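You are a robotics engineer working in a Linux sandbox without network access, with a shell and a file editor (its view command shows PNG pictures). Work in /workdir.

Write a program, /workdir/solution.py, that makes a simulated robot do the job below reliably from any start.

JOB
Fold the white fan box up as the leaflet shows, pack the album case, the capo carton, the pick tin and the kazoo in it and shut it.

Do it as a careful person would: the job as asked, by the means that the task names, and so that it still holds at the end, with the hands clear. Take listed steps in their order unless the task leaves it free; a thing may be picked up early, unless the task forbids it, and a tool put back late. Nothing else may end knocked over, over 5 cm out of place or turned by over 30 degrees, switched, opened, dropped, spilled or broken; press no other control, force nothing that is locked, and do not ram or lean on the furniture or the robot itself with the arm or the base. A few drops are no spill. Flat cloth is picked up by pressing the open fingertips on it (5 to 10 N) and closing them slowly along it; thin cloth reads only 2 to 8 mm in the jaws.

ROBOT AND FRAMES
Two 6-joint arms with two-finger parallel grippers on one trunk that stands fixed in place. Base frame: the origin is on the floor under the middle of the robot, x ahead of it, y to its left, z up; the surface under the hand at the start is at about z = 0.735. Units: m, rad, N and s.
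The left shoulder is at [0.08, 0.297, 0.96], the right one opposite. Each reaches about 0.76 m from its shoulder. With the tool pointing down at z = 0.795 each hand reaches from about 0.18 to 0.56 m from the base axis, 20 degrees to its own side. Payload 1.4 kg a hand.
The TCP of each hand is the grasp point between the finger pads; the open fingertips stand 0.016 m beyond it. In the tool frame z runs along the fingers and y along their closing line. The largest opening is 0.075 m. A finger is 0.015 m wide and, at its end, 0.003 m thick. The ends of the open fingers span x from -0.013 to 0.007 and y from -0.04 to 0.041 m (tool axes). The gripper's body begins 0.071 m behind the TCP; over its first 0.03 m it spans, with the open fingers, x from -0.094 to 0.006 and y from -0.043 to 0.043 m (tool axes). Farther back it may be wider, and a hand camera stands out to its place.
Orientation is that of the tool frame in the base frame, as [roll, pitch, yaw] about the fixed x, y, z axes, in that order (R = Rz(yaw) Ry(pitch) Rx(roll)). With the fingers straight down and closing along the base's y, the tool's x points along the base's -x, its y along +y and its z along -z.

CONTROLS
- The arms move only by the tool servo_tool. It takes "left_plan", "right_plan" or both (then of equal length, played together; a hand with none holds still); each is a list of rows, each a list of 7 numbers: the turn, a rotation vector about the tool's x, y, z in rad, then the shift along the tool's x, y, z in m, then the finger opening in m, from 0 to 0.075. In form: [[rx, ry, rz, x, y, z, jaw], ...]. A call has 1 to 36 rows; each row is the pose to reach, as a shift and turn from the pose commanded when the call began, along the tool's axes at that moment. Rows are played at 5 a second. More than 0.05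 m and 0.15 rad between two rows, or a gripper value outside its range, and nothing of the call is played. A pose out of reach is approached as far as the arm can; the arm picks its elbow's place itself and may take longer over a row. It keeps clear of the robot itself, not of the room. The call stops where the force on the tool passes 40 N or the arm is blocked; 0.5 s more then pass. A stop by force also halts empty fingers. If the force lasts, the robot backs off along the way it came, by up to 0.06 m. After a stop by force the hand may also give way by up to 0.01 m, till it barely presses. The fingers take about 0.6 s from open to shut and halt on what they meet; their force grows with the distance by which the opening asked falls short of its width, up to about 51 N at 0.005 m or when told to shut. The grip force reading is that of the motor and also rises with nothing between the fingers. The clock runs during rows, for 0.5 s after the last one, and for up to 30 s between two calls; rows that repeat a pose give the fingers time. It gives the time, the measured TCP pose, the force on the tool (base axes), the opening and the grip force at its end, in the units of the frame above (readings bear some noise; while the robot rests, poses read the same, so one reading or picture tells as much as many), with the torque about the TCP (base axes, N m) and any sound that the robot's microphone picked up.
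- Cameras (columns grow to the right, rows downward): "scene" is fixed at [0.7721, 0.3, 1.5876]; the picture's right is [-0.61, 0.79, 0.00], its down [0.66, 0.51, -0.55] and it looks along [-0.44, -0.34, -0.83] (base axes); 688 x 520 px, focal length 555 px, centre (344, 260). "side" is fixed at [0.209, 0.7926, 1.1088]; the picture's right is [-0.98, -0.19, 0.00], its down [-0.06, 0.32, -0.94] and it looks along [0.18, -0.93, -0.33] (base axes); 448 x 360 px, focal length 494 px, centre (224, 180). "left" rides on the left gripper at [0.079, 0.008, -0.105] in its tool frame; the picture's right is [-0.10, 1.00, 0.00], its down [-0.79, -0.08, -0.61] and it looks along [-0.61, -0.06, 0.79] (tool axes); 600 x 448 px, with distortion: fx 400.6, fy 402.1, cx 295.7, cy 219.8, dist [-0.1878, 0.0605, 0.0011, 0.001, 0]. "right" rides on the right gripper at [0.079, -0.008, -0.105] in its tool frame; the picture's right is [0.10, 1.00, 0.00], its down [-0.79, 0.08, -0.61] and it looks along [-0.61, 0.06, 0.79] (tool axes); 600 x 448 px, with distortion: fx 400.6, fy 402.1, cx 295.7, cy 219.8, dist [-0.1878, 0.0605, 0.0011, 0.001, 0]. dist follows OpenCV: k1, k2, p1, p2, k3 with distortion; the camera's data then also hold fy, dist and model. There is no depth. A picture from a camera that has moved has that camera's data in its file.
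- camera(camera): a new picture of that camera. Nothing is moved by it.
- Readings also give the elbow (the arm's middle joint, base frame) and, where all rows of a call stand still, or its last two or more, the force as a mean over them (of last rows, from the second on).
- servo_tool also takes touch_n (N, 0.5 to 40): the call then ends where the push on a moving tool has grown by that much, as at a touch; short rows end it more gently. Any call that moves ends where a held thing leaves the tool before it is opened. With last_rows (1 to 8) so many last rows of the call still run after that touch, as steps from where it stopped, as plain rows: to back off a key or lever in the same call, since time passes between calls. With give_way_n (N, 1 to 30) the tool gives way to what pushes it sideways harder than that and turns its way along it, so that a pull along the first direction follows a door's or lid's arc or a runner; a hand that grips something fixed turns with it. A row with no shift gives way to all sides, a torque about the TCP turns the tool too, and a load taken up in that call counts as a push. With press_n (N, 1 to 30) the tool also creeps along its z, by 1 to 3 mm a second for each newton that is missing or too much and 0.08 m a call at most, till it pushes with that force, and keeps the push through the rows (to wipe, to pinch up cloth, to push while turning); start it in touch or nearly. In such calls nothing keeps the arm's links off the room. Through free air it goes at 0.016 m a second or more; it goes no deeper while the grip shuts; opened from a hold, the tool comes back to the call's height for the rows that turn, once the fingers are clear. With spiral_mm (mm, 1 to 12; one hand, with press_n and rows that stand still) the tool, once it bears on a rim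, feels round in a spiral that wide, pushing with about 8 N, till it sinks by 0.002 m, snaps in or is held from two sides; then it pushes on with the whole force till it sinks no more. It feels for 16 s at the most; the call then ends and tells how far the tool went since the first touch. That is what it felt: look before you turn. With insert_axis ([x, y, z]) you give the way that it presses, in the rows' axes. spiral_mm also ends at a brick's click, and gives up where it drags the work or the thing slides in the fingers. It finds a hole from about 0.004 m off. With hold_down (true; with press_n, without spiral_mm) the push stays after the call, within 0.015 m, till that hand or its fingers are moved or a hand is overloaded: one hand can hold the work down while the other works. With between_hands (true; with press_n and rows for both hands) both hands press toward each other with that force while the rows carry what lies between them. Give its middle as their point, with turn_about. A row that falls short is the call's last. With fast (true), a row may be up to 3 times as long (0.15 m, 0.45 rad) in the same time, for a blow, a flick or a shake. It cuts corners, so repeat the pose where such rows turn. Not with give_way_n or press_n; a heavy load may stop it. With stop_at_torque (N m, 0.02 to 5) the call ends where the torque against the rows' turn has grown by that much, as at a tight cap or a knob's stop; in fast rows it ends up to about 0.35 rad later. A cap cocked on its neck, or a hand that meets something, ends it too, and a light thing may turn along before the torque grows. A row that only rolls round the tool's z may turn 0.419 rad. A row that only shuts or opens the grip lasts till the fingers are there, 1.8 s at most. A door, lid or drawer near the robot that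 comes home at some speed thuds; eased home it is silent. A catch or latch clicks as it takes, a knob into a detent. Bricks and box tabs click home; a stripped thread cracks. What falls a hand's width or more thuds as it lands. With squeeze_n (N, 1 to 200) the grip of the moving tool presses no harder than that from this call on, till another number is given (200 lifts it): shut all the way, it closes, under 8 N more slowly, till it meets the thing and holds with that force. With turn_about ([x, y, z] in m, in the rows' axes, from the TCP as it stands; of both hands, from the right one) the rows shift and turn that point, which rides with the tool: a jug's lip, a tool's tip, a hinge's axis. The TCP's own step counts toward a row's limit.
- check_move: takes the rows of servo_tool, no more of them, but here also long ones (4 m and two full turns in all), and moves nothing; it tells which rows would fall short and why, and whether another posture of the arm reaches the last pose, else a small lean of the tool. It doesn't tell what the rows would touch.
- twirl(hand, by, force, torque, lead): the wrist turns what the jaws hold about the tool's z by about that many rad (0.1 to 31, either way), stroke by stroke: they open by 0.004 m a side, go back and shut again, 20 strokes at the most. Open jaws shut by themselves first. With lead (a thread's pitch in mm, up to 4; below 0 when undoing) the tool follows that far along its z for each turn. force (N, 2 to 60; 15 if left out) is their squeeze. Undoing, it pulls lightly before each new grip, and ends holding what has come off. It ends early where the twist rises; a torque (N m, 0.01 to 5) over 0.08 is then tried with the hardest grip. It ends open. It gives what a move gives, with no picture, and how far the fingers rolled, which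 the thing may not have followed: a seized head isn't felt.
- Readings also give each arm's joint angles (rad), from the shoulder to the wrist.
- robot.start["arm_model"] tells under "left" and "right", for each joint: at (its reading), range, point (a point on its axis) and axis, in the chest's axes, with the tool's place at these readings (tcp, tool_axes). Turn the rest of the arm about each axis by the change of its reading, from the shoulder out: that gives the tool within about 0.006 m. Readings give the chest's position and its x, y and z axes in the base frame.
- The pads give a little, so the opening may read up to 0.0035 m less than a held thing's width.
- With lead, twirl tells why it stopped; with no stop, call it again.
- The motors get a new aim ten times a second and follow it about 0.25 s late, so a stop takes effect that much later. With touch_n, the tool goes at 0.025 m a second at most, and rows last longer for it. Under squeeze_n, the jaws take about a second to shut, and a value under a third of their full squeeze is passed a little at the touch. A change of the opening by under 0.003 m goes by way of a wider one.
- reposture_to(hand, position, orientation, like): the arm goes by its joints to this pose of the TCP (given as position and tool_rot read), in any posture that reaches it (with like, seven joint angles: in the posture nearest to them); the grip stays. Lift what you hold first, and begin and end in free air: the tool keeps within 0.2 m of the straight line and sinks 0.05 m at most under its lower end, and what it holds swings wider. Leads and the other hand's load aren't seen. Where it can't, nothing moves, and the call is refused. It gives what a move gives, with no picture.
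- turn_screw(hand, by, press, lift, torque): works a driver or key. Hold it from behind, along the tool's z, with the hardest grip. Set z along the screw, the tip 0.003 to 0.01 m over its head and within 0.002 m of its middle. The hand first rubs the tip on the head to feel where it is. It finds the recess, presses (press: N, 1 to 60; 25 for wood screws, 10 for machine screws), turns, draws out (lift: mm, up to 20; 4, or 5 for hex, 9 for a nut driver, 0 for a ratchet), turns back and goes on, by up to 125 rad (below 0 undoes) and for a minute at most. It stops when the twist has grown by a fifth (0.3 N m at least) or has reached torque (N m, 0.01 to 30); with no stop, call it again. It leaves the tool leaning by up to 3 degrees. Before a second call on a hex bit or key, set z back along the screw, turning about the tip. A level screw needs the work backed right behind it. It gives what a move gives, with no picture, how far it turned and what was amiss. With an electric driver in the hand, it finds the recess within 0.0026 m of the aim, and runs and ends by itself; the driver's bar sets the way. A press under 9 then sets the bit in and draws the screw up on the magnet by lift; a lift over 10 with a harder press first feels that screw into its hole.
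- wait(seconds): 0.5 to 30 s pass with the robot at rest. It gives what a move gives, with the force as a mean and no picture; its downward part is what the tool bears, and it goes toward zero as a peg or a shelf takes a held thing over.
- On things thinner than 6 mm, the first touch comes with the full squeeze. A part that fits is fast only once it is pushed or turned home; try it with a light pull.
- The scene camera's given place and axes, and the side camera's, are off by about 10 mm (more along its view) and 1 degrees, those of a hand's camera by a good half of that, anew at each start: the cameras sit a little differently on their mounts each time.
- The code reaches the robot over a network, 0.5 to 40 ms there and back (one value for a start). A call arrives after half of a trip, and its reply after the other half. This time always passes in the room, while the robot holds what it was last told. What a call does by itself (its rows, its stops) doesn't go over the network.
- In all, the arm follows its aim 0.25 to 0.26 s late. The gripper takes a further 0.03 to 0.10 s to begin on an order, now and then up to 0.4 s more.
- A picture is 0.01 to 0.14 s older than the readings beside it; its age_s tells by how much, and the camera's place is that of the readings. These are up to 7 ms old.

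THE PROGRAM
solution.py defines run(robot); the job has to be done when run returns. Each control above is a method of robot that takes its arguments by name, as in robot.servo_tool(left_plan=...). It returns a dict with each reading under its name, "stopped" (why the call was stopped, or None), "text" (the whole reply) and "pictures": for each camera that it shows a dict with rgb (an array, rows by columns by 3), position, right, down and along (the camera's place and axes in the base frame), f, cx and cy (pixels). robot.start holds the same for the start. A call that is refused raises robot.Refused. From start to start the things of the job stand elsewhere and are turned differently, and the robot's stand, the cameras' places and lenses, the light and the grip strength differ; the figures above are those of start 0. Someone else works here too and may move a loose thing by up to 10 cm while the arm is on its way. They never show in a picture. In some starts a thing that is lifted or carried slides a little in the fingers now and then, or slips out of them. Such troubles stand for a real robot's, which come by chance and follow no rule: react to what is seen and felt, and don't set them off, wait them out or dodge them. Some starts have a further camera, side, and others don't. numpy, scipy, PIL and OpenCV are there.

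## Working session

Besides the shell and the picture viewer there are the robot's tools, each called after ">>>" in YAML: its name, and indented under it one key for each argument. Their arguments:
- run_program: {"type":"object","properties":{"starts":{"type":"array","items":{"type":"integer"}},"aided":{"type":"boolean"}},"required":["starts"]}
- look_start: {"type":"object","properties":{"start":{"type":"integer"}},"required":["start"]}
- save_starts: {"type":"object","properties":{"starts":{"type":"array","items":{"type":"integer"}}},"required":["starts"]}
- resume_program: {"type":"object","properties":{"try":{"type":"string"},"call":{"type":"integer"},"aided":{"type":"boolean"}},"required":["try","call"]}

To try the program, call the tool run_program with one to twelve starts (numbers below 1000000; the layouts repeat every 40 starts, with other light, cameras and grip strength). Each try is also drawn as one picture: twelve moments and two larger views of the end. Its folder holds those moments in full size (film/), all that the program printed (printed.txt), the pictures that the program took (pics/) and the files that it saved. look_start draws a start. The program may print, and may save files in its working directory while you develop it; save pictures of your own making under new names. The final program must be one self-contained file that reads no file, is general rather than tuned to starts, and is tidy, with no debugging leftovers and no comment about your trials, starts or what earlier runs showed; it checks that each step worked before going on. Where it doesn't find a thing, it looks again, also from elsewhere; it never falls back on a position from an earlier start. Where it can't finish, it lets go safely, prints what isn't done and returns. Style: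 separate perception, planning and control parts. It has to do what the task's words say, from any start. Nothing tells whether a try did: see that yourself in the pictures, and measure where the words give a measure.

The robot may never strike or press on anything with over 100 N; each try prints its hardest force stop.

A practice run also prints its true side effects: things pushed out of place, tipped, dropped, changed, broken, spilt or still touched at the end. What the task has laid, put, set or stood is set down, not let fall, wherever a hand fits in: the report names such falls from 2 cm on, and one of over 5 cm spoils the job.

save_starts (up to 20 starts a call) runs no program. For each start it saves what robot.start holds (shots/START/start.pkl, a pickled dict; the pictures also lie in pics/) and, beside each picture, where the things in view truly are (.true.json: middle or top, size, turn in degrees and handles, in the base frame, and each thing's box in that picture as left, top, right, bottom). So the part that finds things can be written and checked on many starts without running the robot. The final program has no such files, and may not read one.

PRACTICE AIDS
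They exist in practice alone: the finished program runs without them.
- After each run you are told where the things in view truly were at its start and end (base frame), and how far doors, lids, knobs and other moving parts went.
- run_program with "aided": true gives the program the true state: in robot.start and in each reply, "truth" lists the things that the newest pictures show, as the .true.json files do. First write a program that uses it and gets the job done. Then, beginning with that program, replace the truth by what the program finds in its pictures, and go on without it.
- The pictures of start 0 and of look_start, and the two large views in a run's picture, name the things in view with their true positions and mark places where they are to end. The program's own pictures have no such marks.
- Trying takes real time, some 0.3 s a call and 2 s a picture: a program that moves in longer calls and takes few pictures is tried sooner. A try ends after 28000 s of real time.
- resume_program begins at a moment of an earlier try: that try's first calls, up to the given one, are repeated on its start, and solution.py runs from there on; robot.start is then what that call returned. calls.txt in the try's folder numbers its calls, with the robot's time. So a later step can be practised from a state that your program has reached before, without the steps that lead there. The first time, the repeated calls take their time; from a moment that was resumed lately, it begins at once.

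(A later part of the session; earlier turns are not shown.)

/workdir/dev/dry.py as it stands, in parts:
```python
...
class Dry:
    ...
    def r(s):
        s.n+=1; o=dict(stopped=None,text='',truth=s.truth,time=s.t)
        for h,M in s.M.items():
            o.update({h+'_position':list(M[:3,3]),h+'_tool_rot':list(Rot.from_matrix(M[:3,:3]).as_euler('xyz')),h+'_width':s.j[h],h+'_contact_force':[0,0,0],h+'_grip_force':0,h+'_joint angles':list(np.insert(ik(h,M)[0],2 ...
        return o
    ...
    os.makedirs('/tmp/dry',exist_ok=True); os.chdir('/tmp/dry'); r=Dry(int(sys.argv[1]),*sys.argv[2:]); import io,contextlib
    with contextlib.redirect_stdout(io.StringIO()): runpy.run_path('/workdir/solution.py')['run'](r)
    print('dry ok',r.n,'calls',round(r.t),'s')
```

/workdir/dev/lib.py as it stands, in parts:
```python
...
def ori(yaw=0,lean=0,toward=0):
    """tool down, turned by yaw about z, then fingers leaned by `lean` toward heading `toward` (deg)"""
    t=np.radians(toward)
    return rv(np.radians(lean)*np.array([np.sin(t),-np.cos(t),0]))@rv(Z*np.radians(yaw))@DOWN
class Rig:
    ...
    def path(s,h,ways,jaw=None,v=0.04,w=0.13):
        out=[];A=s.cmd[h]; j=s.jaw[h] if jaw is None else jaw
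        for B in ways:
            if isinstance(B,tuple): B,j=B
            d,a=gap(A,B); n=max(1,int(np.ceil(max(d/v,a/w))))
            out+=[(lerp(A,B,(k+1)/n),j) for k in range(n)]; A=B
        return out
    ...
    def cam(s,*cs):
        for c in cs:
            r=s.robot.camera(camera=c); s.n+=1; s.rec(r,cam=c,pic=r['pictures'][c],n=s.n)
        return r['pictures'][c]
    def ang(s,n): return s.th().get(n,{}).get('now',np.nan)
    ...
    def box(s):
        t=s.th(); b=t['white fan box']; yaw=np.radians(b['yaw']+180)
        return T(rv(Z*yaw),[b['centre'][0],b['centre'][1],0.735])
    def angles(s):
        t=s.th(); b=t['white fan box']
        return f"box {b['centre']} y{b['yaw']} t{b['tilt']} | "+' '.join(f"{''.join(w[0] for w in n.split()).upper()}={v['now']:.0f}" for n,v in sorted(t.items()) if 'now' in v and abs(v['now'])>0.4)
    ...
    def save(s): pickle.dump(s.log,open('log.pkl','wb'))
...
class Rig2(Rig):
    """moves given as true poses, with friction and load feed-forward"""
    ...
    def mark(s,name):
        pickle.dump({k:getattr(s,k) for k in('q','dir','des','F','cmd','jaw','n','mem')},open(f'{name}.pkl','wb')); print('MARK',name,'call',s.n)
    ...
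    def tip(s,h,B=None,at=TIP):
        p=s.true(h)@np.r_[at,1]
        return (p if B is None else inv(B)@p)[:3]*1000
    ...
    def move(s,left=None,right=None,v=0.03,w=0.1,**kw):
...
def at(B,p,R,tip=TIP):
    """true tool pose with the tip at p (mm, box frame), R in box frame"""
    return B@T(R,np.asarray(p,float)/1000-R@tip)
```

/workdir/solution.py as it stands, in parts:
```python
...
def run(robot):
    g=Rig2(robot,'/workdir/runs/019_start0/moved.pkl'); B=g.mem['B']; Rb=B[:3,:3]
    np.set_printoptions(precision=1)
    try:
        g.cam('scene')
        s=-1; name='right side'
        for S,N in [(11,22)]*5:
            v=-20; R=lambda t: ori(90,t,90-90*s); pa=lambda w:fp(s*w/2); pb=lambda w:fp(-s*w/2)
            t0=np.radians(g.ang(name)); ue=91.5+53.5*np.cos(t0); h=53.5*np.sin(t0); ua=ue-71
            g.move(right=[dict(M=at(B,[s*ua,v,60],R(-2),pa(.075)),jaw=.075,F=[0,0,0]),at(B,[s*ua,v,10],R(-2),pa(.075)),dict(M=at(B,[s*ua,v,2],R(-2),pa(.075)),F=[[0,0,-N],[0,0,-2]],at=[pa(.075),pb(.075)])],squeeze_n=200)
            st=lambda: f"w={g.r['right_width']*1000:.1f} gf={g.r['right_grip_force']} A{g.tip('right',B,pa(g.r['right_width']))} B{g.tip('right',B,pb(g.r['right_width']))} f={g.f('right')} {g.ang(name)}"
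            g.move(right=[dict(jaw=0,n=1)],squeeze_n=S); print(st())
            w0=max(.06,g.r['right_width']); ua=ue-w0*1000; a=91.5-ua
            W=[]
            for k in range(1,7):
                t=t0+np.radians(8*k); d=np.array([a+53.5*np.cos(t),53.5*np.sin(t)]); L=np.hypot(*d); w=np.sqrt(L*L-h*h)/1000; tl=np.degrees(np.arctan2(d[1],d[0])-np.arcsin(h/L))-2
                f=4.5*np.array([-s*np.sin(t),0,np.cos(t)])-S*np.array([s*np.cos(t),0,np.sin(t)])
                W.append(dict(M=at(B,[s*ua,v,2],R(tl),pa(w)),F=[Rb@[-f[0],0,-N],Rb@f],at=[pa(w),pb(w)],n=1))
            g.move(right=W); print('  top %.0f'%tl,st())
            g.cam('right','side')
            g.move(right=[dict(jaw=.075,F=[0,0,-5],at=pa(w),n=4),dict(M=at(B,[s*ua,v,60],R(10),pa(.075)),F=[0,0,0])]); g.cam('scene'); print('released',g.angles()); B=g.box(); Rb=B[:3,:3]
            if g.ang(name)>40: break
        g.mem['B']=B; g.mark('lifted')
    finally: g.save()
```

```bash
cd /workdir; python3 - <<'E'
s=open('solution.py').read()
a=s.index("            g.move(right=[dict(M=at(B,[s*ua,v,60],R(-2)"); b=s.index("            st=lambda")
s=s[:a]+"""            P=pb(.075); v=-45
            g.move(right=[dict(M=at(B,[s*(ue+10),v,50],R(-5),P),jaw=.075,F=[0,0,0]),at(B,[s*(ue+10),v,8],R(-5),P),dict(M=at(B,[s*(ue+10),v,0],R(-5),P),F=[0,0,-2],at=P),
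               dict(M=at(B,[s*(ue-2),v,0],R(-5),P),F=Rb@[-s*1.5,0,-2],at=P,n=4),dict(M=at(B,[s*(ue-2),v,0],R(-2),P),F=[[0,0,-6],[0,0,-2]],at=[pa(.075),P],n=2),dict(F=[[0,0,-N],[0,0,-2]],at=[pa(.075),P])],squeeze_n=200)
            B=g.box(); Rb=B[:3,:3]
"""+s[b:]
s=s.replace("            g.move(right=[dict(jaw=0,n=1)]","            print(st()); g.move(right=[dict(jaw=0,n=1)]").replace("[(11,22)]*5","[(10,20)]*5")
open('solution.py','w').write(s)
E
python3 dev/dry.py 0 /workdir/runs/019_start0/moved.pkl
```

```text
dry ok 37 calls 46 s
```

>>> resume_program:
  try: "019_start0"
  call: 6
  aided: true

```text
start 0: the program ran to its end; ended at 81 s after 36 calls; force stops 0; side effects: none; picture: runs/023_start0/film.png
truly, at the start (base frame, m): white fan box middle [0.335, -0.064, 0.736], turned -172.0 degrees; album case middle [0.357, 0.255, 0.754], turned -84.0 degrees; white fan box inside top [0.335, -0.066, 0.738], turned -172.0 degrees; capo carton middle [0.432, 0.265, 0.755], turned -81.0 degrees; pick tin middle [0.279, 0.245, 0.753], turned -87.0 degrees; kazoo middle [0.501, 0.274, 0.756], turned -86.0 degrees; white fan box right side middle [0.218, -0.081, 0.736], turned to 0.0 degrees (shut 90.0, open 0.0); white fan box front wall middle [0.32, 0.043, 0.736], turned to -0.0 degrees (shut 90.0, open 0.0); white fan box right front ear middle [0.203, 0.026, 0.736], turned to -0.0 degrees (shut 90.0, open 0.0); white fan box wall top middle [0.316, 0.073, 0.736], turned to -0.0 degrees (shut 90.0, open 0.0); white fan box inner wall middle [0.312, 0.102, 0.736], turned to 0.0 degrees (shut 90.0, open 0.0); white fan box right back ear middle [0.233, -0.187, 0.736], turned to 0.0 degrees (shut 90.0, open 0.0); white fan box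 back wall middle [0.35, -0.171, 0.736], turned to -0.0 degrees (shut 90.0, open 0.0); white fan box left side middle [0.452, -0.048, 0.736], turned to 0.0 degrees (shut 90.0, open 0.0); white fan box left front ear middle [0.437, 0.059, 0.736], turned to -0.0 degrees (shut 90.0, open 0.0); goods board middle [0.39, 0.259, 0.739], turned -82.0 degrees
truly, at the end (base frame, m): white fan box middle [0.404, -0.072, 0.736], turned -173.0 degrees; album case middle [0.357, 0.255, 0.754], turned -84.0 degrees; white fan box inside top [0.405, -0.074, 0.738], turned -173.0 degrees; capo carton middle [0.432, 0.265, 0.755], turned -81.0 degrees; pick tin middle [0.279, 0.245, 0.753], turned -87.0 degrees; kazoo middle [0.501, 0.274, 0.756], turned -86.0 degrees; white fan box right side middle [0.287, -0.086, 0.737], turned to 0.3 degrees (shut 90.0, open 0.0); white fan box right back ear middle [0.3, -0.193, 0.737], turned to 0.3 degrees (shut 90.0, open 0.0); white fan box back wall middle [0.417, -0.18, 0.737], turned to 0.1 degrees (shut 90.0, open 0.0); white fan box right front ear middle [0.274, 0.02, 0.737], turned to 0.2 degrees (shut 90.0, open 0.0); white fan box right lid wing middle [0.324, -0.298, 0.737], turned to 0.0 degrees (shut 90.0, open 0.0); white fan box front wall middle [0.391, 0.035, 0.737], turned to 0.2 degrees (shut 90.0, open 0.0); white fan box lid middle [0.43, -0.282, 0.737], turned to -0.1 degrees (shut 90.0, open 0.0); goods board middle [0.39, 0.259, 0.739], turned -82.0 degrees; white fan box wall top middle [0.388, 0.065, 0.737], turned to 0.0 degrees (shut 90.0, open 0.0); white fan box left side middle [0.522, -0.058, 0.737], turned to 0.2 degrees (shut 90.0, open 0.0)
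truly, parts that move: white fan box right side turns from 90 (shut) to 0 (open) degrees: 0 at the start, 0 to 0.8 on the way, 0.3 at the end; white fan box front wall turns from 90 (shut) to 0 (open) degrees: -0 at the start, -0 to 0.3 on the way, 0.2 at the end; white fan box right front ear turns from 90 (shut) to 0 (open) degrees: -0 at the start, -0 to 0.2 on the way, 0.2 at the end; white fan box wall top turns from 90 (shut) to 0 (open) degrees: -0 at the start, -0 to -0 on the way, 0 at the end; white fan box inner wall turns from 90 (shut) to 0 (open) degrees: 0 at the start, 0 to 0 on the way, 0 at the end; white fan box right back ear turns from 90 (shut) to 0 (open) degrees: 0 at the start, 0 to 0.3 on the way, 0.3 at the end; white fan box back wall turns from 90 (shut) to 0 (open) degrees: -0 at the start, -0 to 0.2 on the way, 0.1 at the end; white fan box left side turns from 90 (shut) to 0 (open) degrees: 0 at the start, 0 to 0.2 on the way, 0.2 at the end
w=74.8 gf=0.0 A[-80.5 -45.5   1.2] B[-155.3  -45.5    1.5] f=[-3.8  1.4 25.3] 0.3
w=65.1 gf=13.1 A[-80.8 -45.4   1.3] B[-145.8  -45.5    0.7] f=[-3.   1.3 23.9] 0.3
  top 38 w=6.2 gf=0.1 A[-83.3 -43.3   0.4] B[-88.4 -43.6   3.9] f=[ 4.5 -0.2 18. ] 0.8
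released box [0.398, -0.073, 0.736] y-173.0 t0 | RS=1
w=74.8 gf=0.1 A[-81.9 -45.5   1.3] B[-156.7  -45.7    1.6] f=[-5.   0.9 23.6] 0.8
w=63.7 gf=8.6 A[-82.5 -45.6   1.5] B[-146.2  -45.8    1.1] f=[-2.9  1.2 23.3] 0.8
  top 39 w=39.4 gf=0.0 A[-81.7 -44.7   0. ] B[-113.1  -45.6   23.8] f=[ 2.2 -1.3 19. ] 0.6
released box [0.399, -0.073, 0.736] y-173.0 t0 | RS=1
w=74.5 gf=0.0 A[-83.4 -46.2   1.3] B[-157.9  -46.2    1.9] f=[-4.7  1.7 25.9] 0.6
w=61.8 gf=13.0 A[-83.7 -46.1   1.3] B[-145.5  -46.2    0.5] f=[-3.2  1.5 24.2] 0.7
  top 40 w=34.0 gf=0.1 A[-82.7 -45.5   0.1] B[-109.3  -46.6   21.3] f=[ 1.7  0.8 20.5] 0.1
released box [0.402, -0.072, 0.736] y-173.0 t0 | 
w=74.5 gf=0.1 A[-80.5 -43.8   1.4] B[-155.   -44.     1.8] f=[-3.2  1.8 22.7] 0.1
w=65.1 gf=12.7 A[-81.  -44.    1.2] B[-146.1  -44.     0.6] f=[-2.5  1.6 23.3] 0.2
  top 38 w=36.2 gf=0.0 A[-80.1 -43.4  -0.1] B[-109.4  -44.5   21.2] f=[ 0.7 -0.7 23. ] 0.7
released box [0.404, -0.072, 0.736] y-173.0 t0 | RS=1
w=74.8 gf=0.1 A[-83.  -45.6   1.4] B[-157.8  -45.7    2.1] f=[-3.9 -0.1 25.2] 0.7
w=62.6 gf=10.4 A[-83.8 -45.5   1.3] B[-146.4  -45.5    0.7] f=[-2.   0.8 23.7] 0.6
  top 40 w=41.3 gf=0.2 A[-82.2 -45.2  -0.2] B[-114.7  -46.3   25.2] f=[ 0.3  0.9 22.2] 0.3
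released box [0.404, -0.072, 0.736] y-173.0 t0 | 
MARK lifted call 42
```

```bash
cd /workdir; cat > solution.py <<'E'
import sys; sys.path.insert(0,'/workdir/dev')
from lib import *
def fp(y,x=.0): return np.array([x,y,.016])
def run(robot):
    g=Rig2(robot,'/workdir/runs/019_start0/moved.pkl'); B=g.mem['B']; Rb=B[:3,:3]
    np.set_printoptions(precision=1)
    try:
        g.cam('scene')
        s=-1; name='right side'
        for S,N,P in [(13,22,8)]*4:
            v=-20; R=lambda t: ori(90,t,90-90*s); pa=lambda w:fp(s*w/2); pb=lambda w:fp(-s*w/2)
            t0=np.radians(g.ang(name)); ue=91.5+53.5*np.cos(t0); h=53.5*np.sin(t0); ua=ue-71
            A=lambda w,z=2: at(B,[s*ua,v,z],R(-2.5),pa(w))
            g.move(right=[dict(M=A(.075,60),jaw=.075,F=[0,0,0]),A(.075,10),dict(M=A(.075),F=[[0,0,-N],[0,0,-4]],at=[pa(.075),pb(.075)])],squeeze_n=200)
            st=lambda: f"w={g.r['right_width']*1000:.1f} gf={g.r['right_grip_force']} A{g.tip('right',B,pa(g.r['right_width']))} B{g.tip('right',B,pb(g.r['right_width']))} f={g.f('right')} {g.ang(name)}"
            g.move(right=[dict(M=A(max(w,.066)),jaw=w,n=1) for w in(.071,.067,.063,.059,.055)]+[dict(F=[Rb@[-s*P,0,-N],[0,0,-4]],at=[pa(.066),pb(.066)])],squeeze_n=S); print(st()); g.cam('right')
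            w0=max(.06,g.r['right_width']); ua=ue-w0*1000; a=91.5-ua
            W=[]
            for k in range(1,7):
                t=t0+np.radians(8*k); d=np.array([a+53.5*np.cos(t),53.5*np.sin(t)]); L=np.hypot(*d); w=np.sqrt(L*L-h*h)/1000; tl=np.degrees(np.arctan2(d[1],d[0])-np.arcsin(h/L))-2
                f=4.5*np.array([-s*np.sin(t),0,np.cos(t)])-(S+P/2)*np.array([s*np.cos(t),0,np.sin(t)])
                W.append(dict(M=at(B,[s*ua,v,2],R(tl),pa(w)),F=[Rb@[-f[0]-s*P,0,-N+4.5-f[2]],Rb@f],at=[pa(w),pb(w)],n=1,jaw=.03))
            g.move(right=W); print('  top %.0f'%tl,st())
            g.cam('right','side')
            g.move(right=[dict(jaw=.075,F=[0,0,-5],at=pa(w),n=4),dict(M=at(B,[s*ua,v,60],R(10),pa(.075)),F=[0,0,0])]); g.cam('scene'); print('released',g.angles()); B=g.box(); Rb=B[:3,:3]
            if g.ang(name)>40: break
        g.mem['B']=B; g.mark('lifted')
    finally: g.save()
E
python3 dev/dry.py 0 /workdir/runs/019_start0/moved.pkl
```

```text
dry ok 34 calls 39 s
```

>>> resume_program:
  try: "019_start0"
  call: 6
  aided: true

```text
start 0: the program crashed; ended at 26 s after 5 calls; force stops 1, the hardest at 40 N; side effects: fan box is still touched; picture: runs/024_start0/film.png
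truly, at the start (base frame, m): white fan box middle [0.335, -0.064, 0.736], turned -172.0 degrees; album case middle [0.357, 0.255, 0.754], turned -84.0 degrees; white fan box inside top [0.335, -0.066, 0.738], turned -172.0 degrees; capo carton middle [0.432, 0.265, 0.755], turned -81.0 degrees; pick tin middle [0.279, 0.245, 0.753], turned -87.0 degrees; kazoo middle [0.501, 0.274, 0.756], turned -86.0 degrees; white fan box right side middle [0.218, -0.081, 0.736], turned to 0.0 degrees (shut 90.0, open 0.0); white fan box front wall middle [0.32, 0.043, 0.736], turned to -0.0 degrees (shut 90.0, open 0.0); white fan box right front ear middle [0.203, 0.026, 0.736], turned to -0.0 degrees (shut 90.0, open 0.0); white fan box wall top middle [0.316, 0.073, 0.736], turned to -0.0 degrees (shut 90.0, open 0.0); white fan box inner wall middle [0.312, 0.102, 0.736], turned to 0.0 degrees (shut 90.0, open 0.0); white fan box right back ear middle [0.233, -0.187, 0.736], turned to 0.0 degrees (shut 90.0, open 0.0); white fan box back wall middle [0.35, -0.171, 0.736], turned to -0.0 degrees (shut 90.0, open 0.0); white fan box left side middle [0.452, -0.048, 0.736], turned to 0.0 degrees (shut 90.0, open 0.0); white fan box left front ear middle [0.437, 0.059, 0.736], turned to -0.0 degrees (shut 90.0, open 0.0); goods board middle [0.39, 0.259, 0.739], turned -82.0 degrees
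truly, at the end (base frame, m): white fan box middle [0.404, -0.073, 0.736], turned -173.0 degrees; album case middle [0.357, 0.255, 0.754], turned -84.0 degrees; white fan box inside top [0.404, -0.075, 0.738], turned -173.0 degrees; capo carton middle [0.432, 0.265, 0.755], turned -81.0 degrees; pick tin middle [0.279, 0.245, 0.753], turned -87.0 degrees; kazoo middle [0.501, 0.274, 0.756], turned -86.0 degrees; white fan box right side middle [0.287, -0.087, 0.737], turned to 0.8 degrees (shut 90.0, open 0.0); white fan box right back ear middle [0.299, -0.194, 0.737], turned to 0.3 degrees (shut 90.0, open 0.0); white fan box right front ear middle [0.274, 0.02, 0.737], turned to 0.1 degrees (shut 90.0, open 0.0); white fan box back wall middle [0.417, -0.181, 0.737], turned to 0.0 degrees (shut 90.0, open 0.0); white fan box front wall middle [0.391, 0.034, 0.737], turned to 0.3 degrees (shut 90.0, open 0.0); white fan box right lid wing middle [0.322, -0.299, 0.737], turned to 0.1 degrees (shut 90.0, open 0.0); white fan box wall top middle [0.388, 0.064, 0.737], turned to 0.0 degrees (shut 90.0, open 0.0); white fan box lid middle [0.429, -0.283, 0.737], turned to -0.1 degrees (shut 90.0, open 0.0); white fan box inner wall middle [0.384, 0.093, 0.737], turned to 0.0 degrees (shut 90.0, open 0.0); goods board middle [0.39, 0.259, 0.739], turned -82.0 degrees
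truly, parts that move: white fan box right side turns from 90 (shut) to 0 (open) degrees: 0 at the start, 0 to 0.8 on the way, 0.8 at the end; white fan box front wall turns from 90 (shut) to 0 (open) degrees: -0 at the start, -0 to 0.3 on the way, 0.3 at the end; white fan box right front ear turns from 90 (shut) to 0 (open) degrees: -0 at the start, -0 to 0.1 on the way, 0.1 at the end; white fan box wall top turns from 90 (shut) to 0 (open) degrees: -0 at the start, -0 to -0 on the way, 0 at the end; white fan box inner wall turns from 90 (shut) to 0 (open) degrees: 0 at the start, 0 to 0 on the way, 0 at the end; white fan box right back ear turns from 90 (shut) to 0 (open) degrees: 0 at the start, 0 to 0.3 on the way, 0.3 at the end; white fan box back wall turns from 90 (shut) to 0 (open) degrees: -0 at the start, -0 to 0.1 on the way, 0 at the end; white fan box left side turns from 90 (shut) to 0 (open) degrees: 0 at the start, 0 to 0.2 on the way, 0.2 at the end
w=66.4 gf=11.0 A[-78.5 -23.2   1.5] B[-144.8  -23.3   -0.8] f=[-11.3  -0.1  26.9] 0.3
  stopped: stopped in row 2 (right hand): the force on the tool passed its limit at 40 N (the readings are from after the stop); the commanded pose is now the measured one
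Traceback (most recent call last):
  File "solution.py", line 23, in run
    g.move(right=W); print('  top %.0f'%tl,st())
    ~~~~~~^^^^^^^^^
  File "/workdir/dev/lib.py", line 138, in move
    if r['stopped']: raise RuntimeError('stopped')
                     ^^^^^^^^^^^^^^^^^^^^^^^^^^^^^
RuntimeError: stopped
```

```bash
cd /workdir; ls; echo ----; cat dev/lib.py; echo ----; cat solution.py
```

```text
dev
pics
runs
shots
solution.py
start0
----
import pickle, time
import numpy as np
from kin import *
np.set_printoptions(precision=4,suppress=True,linewidth=170)
def lerp(A,B,f):
    return T(A[:3,:3]@rv(f*vr(A[:3,:3].T@B[:3,:3])),A[:3,3]+f*(B[:3,3]-A[:3,3]))
def gap(A,B): return np.linalg.norm(B[:3,3]-A[:3,3]),np.linalg.norm(vr(A[:3,:3].T@B[:3,:3]))
def ori(yaw=0,lean=0,toward=0):
    """tool down, turned by yaw about z, then fingers leaned by `lean` toward heading `toward` (deg)"""
    t=np.radians(toward)
    return rv(np.radians(lean)*np.array([np.sin(t),-np.cos(t),0]))@rv(Z*np.radians(yaw))@DOWN
class Rig:
    def __init__(s,robot):
        s.robot=robot; s.r=robot.start; s.log=[]; s.n=0
        if 'left_position' not in s.r: s.r=robot.wait(seconds=0.5)
        s.cmd={h:pose(s.r,h) for h in SGN}; s.jaw={h:min(.075,s.r[h+'_width']) for h in SGN}
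        s.truth=robot.start.get('truth')
    def pose(s,h): return pose(s.r,h)
    def p(s,h): return np.array(s.r[h+'_position'])
    def f(s,h): return np.array(s.r.get(h+'_mean force',s.r[h+'_contact_force']))
    def rec(s,r,**k):
        s.truth=r.get('truth',s.truth)
        s.log.append(dict(r={a:b for a,b in s.r.items() if a!='pictures'},cmd=dict(s.cmd),truth=s.truth,**k))
    def rows(s,plans,**kw):
        a={}
        for h,pl in plans.items():
            I=inv(s.cmd[h]); a[h+'_plan']=[[*map(float,vr((I@M)[:3,:3])),*map(float,(I@M)[:3,3]),float(j)] for M,j in pl]
        s.r=r=s.robot.servo_tool(**a,**kw); s.n+=1
        for h,pl in plans.items():
            s.cmd[h]=pl[-1][0] if not r['stopped'] else s.pose(h); s.jaw[h]=pl[-1][1]
        if r['stopped']: print('  stopped:',r['stopped'])
        for l in r['text'].split('\n'):
            if 'out of reach' in l: print('  !',l[:260]); s.rec(r); raise RuntimeError('short')
            if 'sound' in l or 'hear' in l: print('  *',l[:200])
        s.rec(r); return r
    def path(s,h,ways,jaw=None,v=0.04,w=0.13):
        out=[];A=s.cmd[h]; j=s.jaw[h] if jaw is None else jaw
        for B in ways:
            if isinstance(B,tuple): B,j=B
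            d,a=gap(A,B); n=max(1,int(np.ceil(max(d/v,a/w))))
            out+=[(lerp(A,B,(k+1)/n),j) for k in range(n)]; A=B
        return out
    def go(s,h,*ways,jaw=None,v=0.04,w=0.13,hold=0,**kw):
        pl=s.path(h,ways,jaw,v,w); pl+=[pl[-1]]*hold
        for k in range(0,len(pl),36):
            r=s.rows({h:pl[k:k+36]},**kw)
            if r['stopped']: break
        return r
    def wait(s,t=0.5):
        s.r=s.robot.wait(seconds=t); s.n+=1; s.rec(s.r)
    def cam(s,*cs):
        for c in cs:
            r=s.robot.camera(camera=c); s.n+=1; s.rec(r,cam=c,pic=r['pictures'][c],n=s.n)
        return r['pictures'][c]
    def ang(s,n): return s.th().get(n,{}).get('now',np.nan)
    def th(s): return {t['name'].replace('white fan box ',''):t for t in s.truth}
    def box(s):
        t=s.th(); b=t['white fan box']; yaw=np.radians(b['yaw']+180)
        return T(rv(Z*yaw),[b['centre'][0],b['centre'][1],0.735])
    def angles(s):
        t=s.th(); b=t['white fan box']
        return f"box {b['centre']} y{b['yaw']} t{b['tilt']} | "+' '.join(f"{''.join(w[0] for w in n.split()).upper()}={v['now']:.0f}" for n,v in sorted(t.items()) if 'now' in v and abs(v['now'])>0.4)
    def err(s,h):
        E=s.pose(h); C=s.cmd[h]
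        return (E[:3,3]-C[:3,3])*1000,np.degrees(vr(E[:3,:3]@C[:3,:3].T))
    def save(s): pickle.dump(s.log,open('log.pkl','wb'))
def grav(h,q):
    M,pts,ax=fk(h,q,True)
    ms=[(1,(pts[1]+pts[2])/2,1.3),(2,(pts[2]+pts[3])/2,0.9),(3,pts[3]*.5+pts[4]*.5,0.45),(4,pts[4]+M[:3,2]*0.02,0.4),(5,pts[4]+M[:3,2]*0.08,0.55)]
    return np.array([sum(ax[j]@np.cross(p-pts[j],-Z*9.81*m) for k,p,m in ms if k>=j) for j in range(6)])
CAL0={'right':(np.radians([0.69,-0.32,-1.22,-0.83,1.6,-2.17]),np.radians([0,0.03,0.44,0.37,-0.36,0])),
      'left':(np.radians([-0.63,1.73,-3.89,3.26,1.93,1.48]),np.radians([0,-0.07,0.37,1.56,-0.72,0]))}
def to_true(h,M):
    q=ik(h,M)[0]; return fk(h,q+CAL0[h][0]+CAL0[h][1]*grav(h,q))
def to_read(h,M):
    q=ik(h,M)[0]; return fk(h,q-CAL0[h][0]-CAL0[h][1]*grav(h,q))
def jac(h,q):
    M,pts,ax=fk(h,q,True)
    return np.array([np.r_[np.cross(a,M[:3,3]-p),a] for p,a in zip(pts,ax)]).T
def band(h,q): return np.radians([0.26,0.17+0.08*abs(grav(h,q)[1]),0.55,0.35,0.42,0.46])
KP=np.array([80,80,80,12,12,10.])
TIP=np.array([0.003,0,0.016])
def wrench(M,F,at):
    F=np.atleast_2d(np.asarray(F,float)); at=np.atleast_2d(at)
    return np.r_[F.sum(0),np.cross(at@M[:3,:3].T,F).sum(0)]
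class Rig2(Rig):
    """moves given as true poses, with friction and load feed-forward"""
    def __init__(s,robot,state=None):
        super().__init__(robot)
        s.q={h:ik(h,s.pose(h))[0] for h in SGN}; s.dir={h:np.zeros(6) for h in SGN}
        s.des={h:s.true(h) for h in SGN}; s.F={h:np.zeros(6) for h in SGN}; s.mem={}
        if state:
            import glob
            d=pickle.load(open(state,'rb')); s.__dict__.update(d)
        else:
            for h in SGN:
                M=s.pose(h); s.r=robot.reposture_to(hand=h,position=list(M[:3,3]),orientation=list(s.r[h+'_tool_rot'])); s.cmd[h]=M; s.n+=1
    def mark(s,name):
        pickle.dump({k:getattr(s,k) for k in('q','dir','des','F','cmd','jaw','n','mem')},open(f'{name}.pkl','wb')); print('MARK',name,'call',s.n)
    def true(s,h): return to_true(h,s.pose(h))
    def tip(s,h,B=None,at=TIP):
        p=s.true(h)@np.r_[at,1]
        return (p if B is None else inv(B)@p)[:3]*1000
    def load(s,h):
        q=ik(h,s.pose(h))[0]; dq=ik(h,s.cmd[h])[0]-q-band(h,q)*s.dir[h]
        J=jac(h,q); J=J[:3]+np.cross(J[3:].T,s.pose(h)[:3,:3]@TIP).T
        w=1/(band(h,q)*KP); return np.linalg.lstsq(J.T*w[:,None],KP*dq*w,rcond=None)[0]
    def steps(s,h,ways,v,w):
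        out=[];A=s.des[h];F=s.F[h];j=s.jaw[h]
        for W in ways:
            if not isinstance(W,dict): W={'M':W}
            Bm=W.get('M',A); F2=wrench(Bm,W['F'],W.get('at',TIP)) if 'F' in W else F; j2=W.get('jaw',j)
            d,a=gap(A,Bm); n=W.get('n') or max(1,int(np.ceil(max(d/W.get('v',v),a/w,np.linalg.norm(F2[:3]-F[:3])/4))))
            out+=[(lerp(A,Bm,(k+1)/n),F+(F2-F)*(k+1)/n,j+(j2-j)*(k+1)/n if W.get('slow') else j2) for k in range(n)]; A,F,j=Bm,F2,j2
        return out
    def move(s,left=None,right=None,v=0.03,w=0.1,**kw):
        P={h:s.steps(h,x,v,w) for h,x in(('left',left),('right',right)) if x}
        n=max(map(len,P.values())); plans={}
        for h,pl in P.items():
            pl+=[pl[-1]]*(n-len(pl)); plans[h]=[]; worst=9
            for M,F,j in pl:
                q,m=ik(h,to_read(h,M)); worst=min(worst,m,ik(h,M)[1]); b=band(h,q)
                s.dir[h]=np.clip(s.dir[h]+(q-s.q[h])/np.radians(0.15),-1,1); s.q[h]=q
                J=jac(h,q); tau=J.T@F
                plans[h].append((fk(h,q+b*s.dir[h]+tau/KP),j))
            if worst<-0.05: raise RuntimeError(f'out of reach {h} {worst:.2f}')
            s.des[h],s.F[h]=pl[-1][0],pl[-1][1]
        fine={h:[] for h in plans}; last={h:s.cmd[h] for h in plans}
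        for k in range(n):
            m=1
            for h in plans:
                d,a=gap(last[h],plans[h][k][0]); m=max(m,int(np.ceil(max(d/0.048,a/0.145))))
            for h in plans:
                fine[h]+=[(lerp(last[h],plans[h][k][0],(i+1)/m),plans[h][k][1]) for i in range(m)]; last[h]=plans[h][k][0]
        plans=fine; n=max(map(len,plans.values()))
        for k in range(0,n,36):
            r=s.rows({h:p[k:k+36] for h,p in plans.items()},**kw)
            if r['stopped']: raise RuntimeError('stopped')
        return r
def at(B,p,R,tip=TIP):
    """true tool pose with the tip at p (mm, box frame), R in box frame"""
    return B@T(R,np.asarray(p,float)/1000-R@tip)
----
import sys; sys.path.insert(0,'/workdir/dev')
from lib import *
def fp(y,x=.0): return np.array([x,y,.016])
def run(robot):
    g=Rig2(robot,'/workdir/runs/019_start0/moved.pkl'); B=g.mem['B']; Rb=B[:3,:3]
    np.set_printoptions(precision=1)
    try:
        g.cam('scene')
        s=-1; name='right side'
        for S,N,P in [(13,22,8)]*4:
            v=-20; R=lambda t: ori(90,t,90-90*s); pa=lambda w:fp(s*w/2); pb=lambda w:fp(-s*w/2)
            t0=np.radians(g.ang(name)); ue=91.5+53.5*np.cos(t0); h=53.5*np.sin(t0); ua=ue-71
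            A=lambda w,z=2: at(B,[s*ua,v,z],R(-2.5),pa(w))
            g.move(right=[dict(M=A(.075,60),jaw=.075,F=[0,0,0]),A(.075,10),dict(M=A(.075),F=[[0,0,-N],[0,0,-4]],at=[pa(.075),pb(.075)])],squeeze_n=200)
            st=lambda: f"w={g.r['right_width']*1000:.1f} gf={g.r['right_grip_force']} A{g.tip('right',B,pa(g.r['right_width']))} B{g.tip('right',B,pb(g.r['right_width']))} f={g.f('right')} {g.ang(name)}"
            g.move(right=[dict(M=A(max(w,.066)),jaw=w,n=1) for w in(.071,.067,.063,.059,.055)]+[dict(F=[Rb@[-s*P,0,-N],[0,0,-4]],at=[pa(.066),pb(.066)])],squeeze_n=S); print(st()); g.cam('right')
            w0=max(.06,g.r['right_width']); ua=ue-w0*1000; a=91.5-ua
            W=[]
            for k in range(1,7):
                t=t0+np.radians(8*k); d=np.array([a+53.5*np.cos(t),53.5*np.sin(t)]); L=np.hypot(*d); w=np.sqrt(L*L-h*h)/1000; tl=np.degrees(np.arctan2(d[1],d[0])-np.arcsin(h/L))-2
                f=4.5*np.array([-s*np.sin(t),0,np.cos(t)])-(S+P/2)*np.array([s*np.cos(t),0,np.sin(t)])
                W.append(dict(M=at(B,[s*ua,v,2],R(tl),pa(w)),F=[Rb@[-f[0]-s*P,0,-N+4.5-f[2]],Rb@f],at=[pa(w),pb(w)],n=1,jaw=.03))
            g.move(right=W); print('  top %.0f'%tl,st())
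            g.cam('right','side')
            g.move(right=[dict(jaw=.075,F=[0,0,-5],at=pa(w),n=4),dict(M=at(B,[s*ua,v,60],R(10),pa(.075)),F=[0,0,0])]); g.cam('scene'); print('released',g.angles()); B=g.box(); Rb=B[:3,:3]
            if g.ang(name)>40: break
        g.mem['B']=B; g.mark('lifted')
    finally: g.save()
```

```bash
cd /workdir; cat dev/kin.py; echo ----; cat dev/model.py; echo ----; cat dev/dry.py; echo ---; ls runs dev dev/v
```

```text
import numpy as np
from scipy.spatial.transform import Rotation as Rot
BASE_X, BASE_Y, SH_Z, SH_R = 0.06, 0.3, 0.96, 0.02
UPPER, FORE, FORE_OFF, WRIST, TOOL_Z, TOOL_X = 0.264, 0.245, 0.06, 0.0737, 0.1668, 0.044
LO=np.array([-2.583,-1.536,0.035,-1.536,0.035,-2.059]); HI=np.array([3.019,2.059,3.054,1.536,3.107,2.059])
SGN={'left':1.0,'right':-1.0}
def rv(v):
    x,y,z=v; a=(x*x+y*y+z*z)**.5; K=np.array([[0,-z,y],[z,0,-x],[-y,x,0.]])
    return np.eye(3)+K if a<1e-9 else np.eye(3)+np.sin(a)/a*K+(1-np.cos(a))/a/a*K@K
def vr(R): return Rot.from_matrix(R).as_rotvec()
def rpy(a): return Rot.from_euler('xyz',a).as_matrix()
def unit(v):
    v=np.asarray(v,float); return v/np.linalg.norm(v)
def T(R,p):
    M=np.eye(4); M[:3,:3]=R; M[:3,3]=p; return M
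def inv(M): return T(M[:3,:3].T,-M[:3,:3].T@M[:3,3])
X,Y,Z=np.eye(3)
DOWN=np.diag([-1.,1,-1])
def fk(side,q,full=False):
    s=SGN[side]; psi=-s*q[0]
    r=np.array([np.cos(psi),np.sin(psi),0]); a=np.cross(Z,r)
    d=lambda t: np.sin(t)*r+np.cos(t)*Z
    b=np.array([BASE_X,s*BASE_Y,SH_Z]); sh=b+SH_R*r
    el=sh+UPPER*d(q[1]); t=q[1]+q[2]
    w=el+FORE*d(t)+FORE_OFF*d(t-np.pi/2); t+=q[3]
    c=w+WRIST*d(t)
    ax6=s*d(t-np.pi/2)
    R=np.column_stack([np.cross(a,d(t)),a,d(t)])
    R=rv(ax6*(q[4]-np.pi/2))@R
    R=R@rv(-s*Z*q[5])
    p=c+R@[TOOL_X,0,TOOL_Z]
    if full: return T(R,p),[b,sh,el,w,c,c],[-s*Z,a,a,a,ax6,-s*R[:,2]]
    return T(R,p)
def ik(side,M):
    s=SGN[side]; R=M[:3,:3]; c=M[:3,3]-R@[TOOL_X,0,TOOL_Z]
    psi=np.arctan2(c[1]-s*BASE_Y,c[0]-BASE_X)
    r=np.array([np.cos(psi),np.sin(psi),0]); a=np.cross(Z,r)
    z=R[:,2]; t=np.arctan2(z@r,z[2])%(2*np.pi)
    d=np.sin(t)*r+np.cos(t)*Z
    q5=np.pi/2+s*np.arcsin(np.clip(z@a,-1,1))
    R0=rv(s*(-np.cos(t)*r+np.sin(t)*Z)*(q5-np.pi/2))@np.column_stack([np.cross(a,d),a,d])
    q6=-s*np.arctan2(R[:,0]@R0[:,1],R[:,0]@R0[:,0])
    w=c-WRIST*d-np.array([BASE_X,s*BASE_Y,SH_Z])-SH_R*r
    L=np.hypot(w@r,w[2]); F=np.hypot(FORE,FORE_OFF)
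    cs=(L*L-UPPER**2-F*F)/(2*UPPER*F)
    over=max(0,cs-1)
    e=np.arccos(np.clip(cs,-1,1))
    q2=np.arctan2(w@r,w[2])-np.arctan2(F*np.sin(e),UPPER+F*np.cos(e))
    q3=e+np.arctan2(FORE_OFF,FORE)
    q=np.array([-s*psi,q2,q3,t-q2-q3,q5,q6])
    margin=min((q-LO).min(),(HI-q).min(),e-0.25-over)
    return q,margin
def q6(r,side): return np.delete(np.array(r[side+'_joint angles']),2)
def pose(r,side): return T(rpy(r[side+'_tool_rot']),r[side+'_position'])
----
from kin import *
# boxes: (frame, lo, hi); frames: tool, j5 (wrist centre, before roll), j4 (wrist link), fore, upper
def frames(h,q):
    M,pts,ax=fk(h,q,True); a=ax[1]
    def fr(p,d): return T(np.column_stack([np.cross(a,d),a,d]),p)
    psi=-SGN[h]*q[0]; r=np.array([np.cos(psi),np.sin(psi),0]); d=lambda t:np.sin(t)*r+np.cos(t)*Z
    return dict(tool=M,j5=T(M[:3,:3]@rv(SGN[h]*Z*q[5]),pts[4]),j4=fr(pts[3],d(q[1]+q[2]+q[3])),fore=fr(pts[2],d(q[1]+q[2])),upper=fr(pts[1],d(q[1])),base=fr(pts[0],Z))
BOX=[('tool',(-.094,-.05,-.1),(.006,.05,-.071)),('tool',(-.078,-.034,-.145),(-.01,.034,-.1)),('tool',(.07,-.022,-.13),(.1,.022,-.1)),
 ('j5',(-.03,-.03,-.03),(.03,.03,.03)),('j4',(-.075,-.03,.04),(-.03,.03,.105)),('j4',(-.03,-.035,-.03),(.03,.035,.04)),
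 ('fore',(-.09,-.033,.0),(-.03,.033,.245)),('upper',(-.035,-.04,-.03),(.035,.04,.3)),('base',(-.04,-.04,-.05),(.06,.04,.04))]
WORLD=[((-.12,-.4,.85),(.12,.4,.893))]
def corners(lo,hi): return np.array([[x,y,z] for x in(lo[0],hi[0]) for y in(lo[1],hi[1]) for z in(lo[2],hi[2])])
EDG=[(0,1),(2,3),(4,5),(6,7),(0,2),(1,3),(4,6),(5,7),(0,4),(1,5),(2,6),(3,7)]
----
"""kinematic stand-in: catches exceptions, row limits and reach before a real try"""
import sys,os,pickle,json,glob,runpy; sys.path.insert(0,'/workdir/dev')
from kin import *
class Refused(Exception): pass
class Dry:
    Refused=Refused
    def __init__(s,n,state=None):
        s.start=pickle.load(open(f'/workdir/shots/{n}/start.pkl','rb')); from layouts import L
        s.truth=list(L[n].values()); s.start['truth']=s.truth
        s.M={h:pose(s.start,h) for h in SGN}; s.j={h:.075 for h in SGN}; s.n=0; s.t=0
        if state:
            d=pickle.load(open(state,'rb')); s.M=dict(d['cmd']); s.start.update(s.r())
    def r(s):
        s.n+=1; o=dict(stopped=None,text='',truth=s.truth,time=s.t)
        for h,M in s.M.items():
            o.update({h+'_position':list(M[:3,3]),h+'_tool_rot':list(Rot.from_matrix(M[:3,:3]).as_euler('xyz')),h+'_width':s.j[h],h+'_contact_force':[0,0,0],h+'_grip_force':0,h+'_joint angles':list(np.insert(ik(h,M)[0],2,0))})
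        return o
    def servo_tool(s,**k):
        for h in SGN:
            pl=k.get(h+'_plan')
            if pl: assert len(pl)<=36; s.M[h]=s.M[h]@T(rv(pl[-1][:3]),pl[-1][3:6]); s.j[h]=pl[-1][6]; n=len(pl)
        s.t+=.2*n+.5; return s.r()
    def reposture_to(s,hand,position,orientation,**k): s.M[hand]=T(rpy(orientation),position); return s.r()
    def wait(s,seconds): s.t+=seconds; return s.r()
    def camera(s,camera): s.n+=1; return dict(pictures=s.start['pictures'],truth=s.truth)
if __name__=='__main__':
    os.makedirs('/tmp/dry',exist_ok=True); os.chdir('/tmp/dry'); r=Dry(int(sys.argv[1]),*sys.argv[2:]); import io,contextlib
    with contextlib.redirect_stdout(io.StringIO()): runpy.run_path('/workdir/solution.py')['run'](r)
    print('dry ok',r.n,'calls',round(r.t),'s')
---
dev:
__pycache__
dry.py
fit0.pkl
fit0.py
fit1.py
kin.py
layouts.py
lib.py
model.py
mont.py
over.py
plot.py
v
vis.py

dev/v:
a.png
b.png
m0.png
m1.png
m2.png

runs:
003_start0
004_start0
005_start0
006_start0
007_start0
007_start17
008_start0
009_start0
010_start0
011_start0
012_start0
013_start0
014_start0
015_start0
016_start0
017_start0
018_start0
019_start0
020_start0
021_start0
022_start0
023_start0
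024_start0
```

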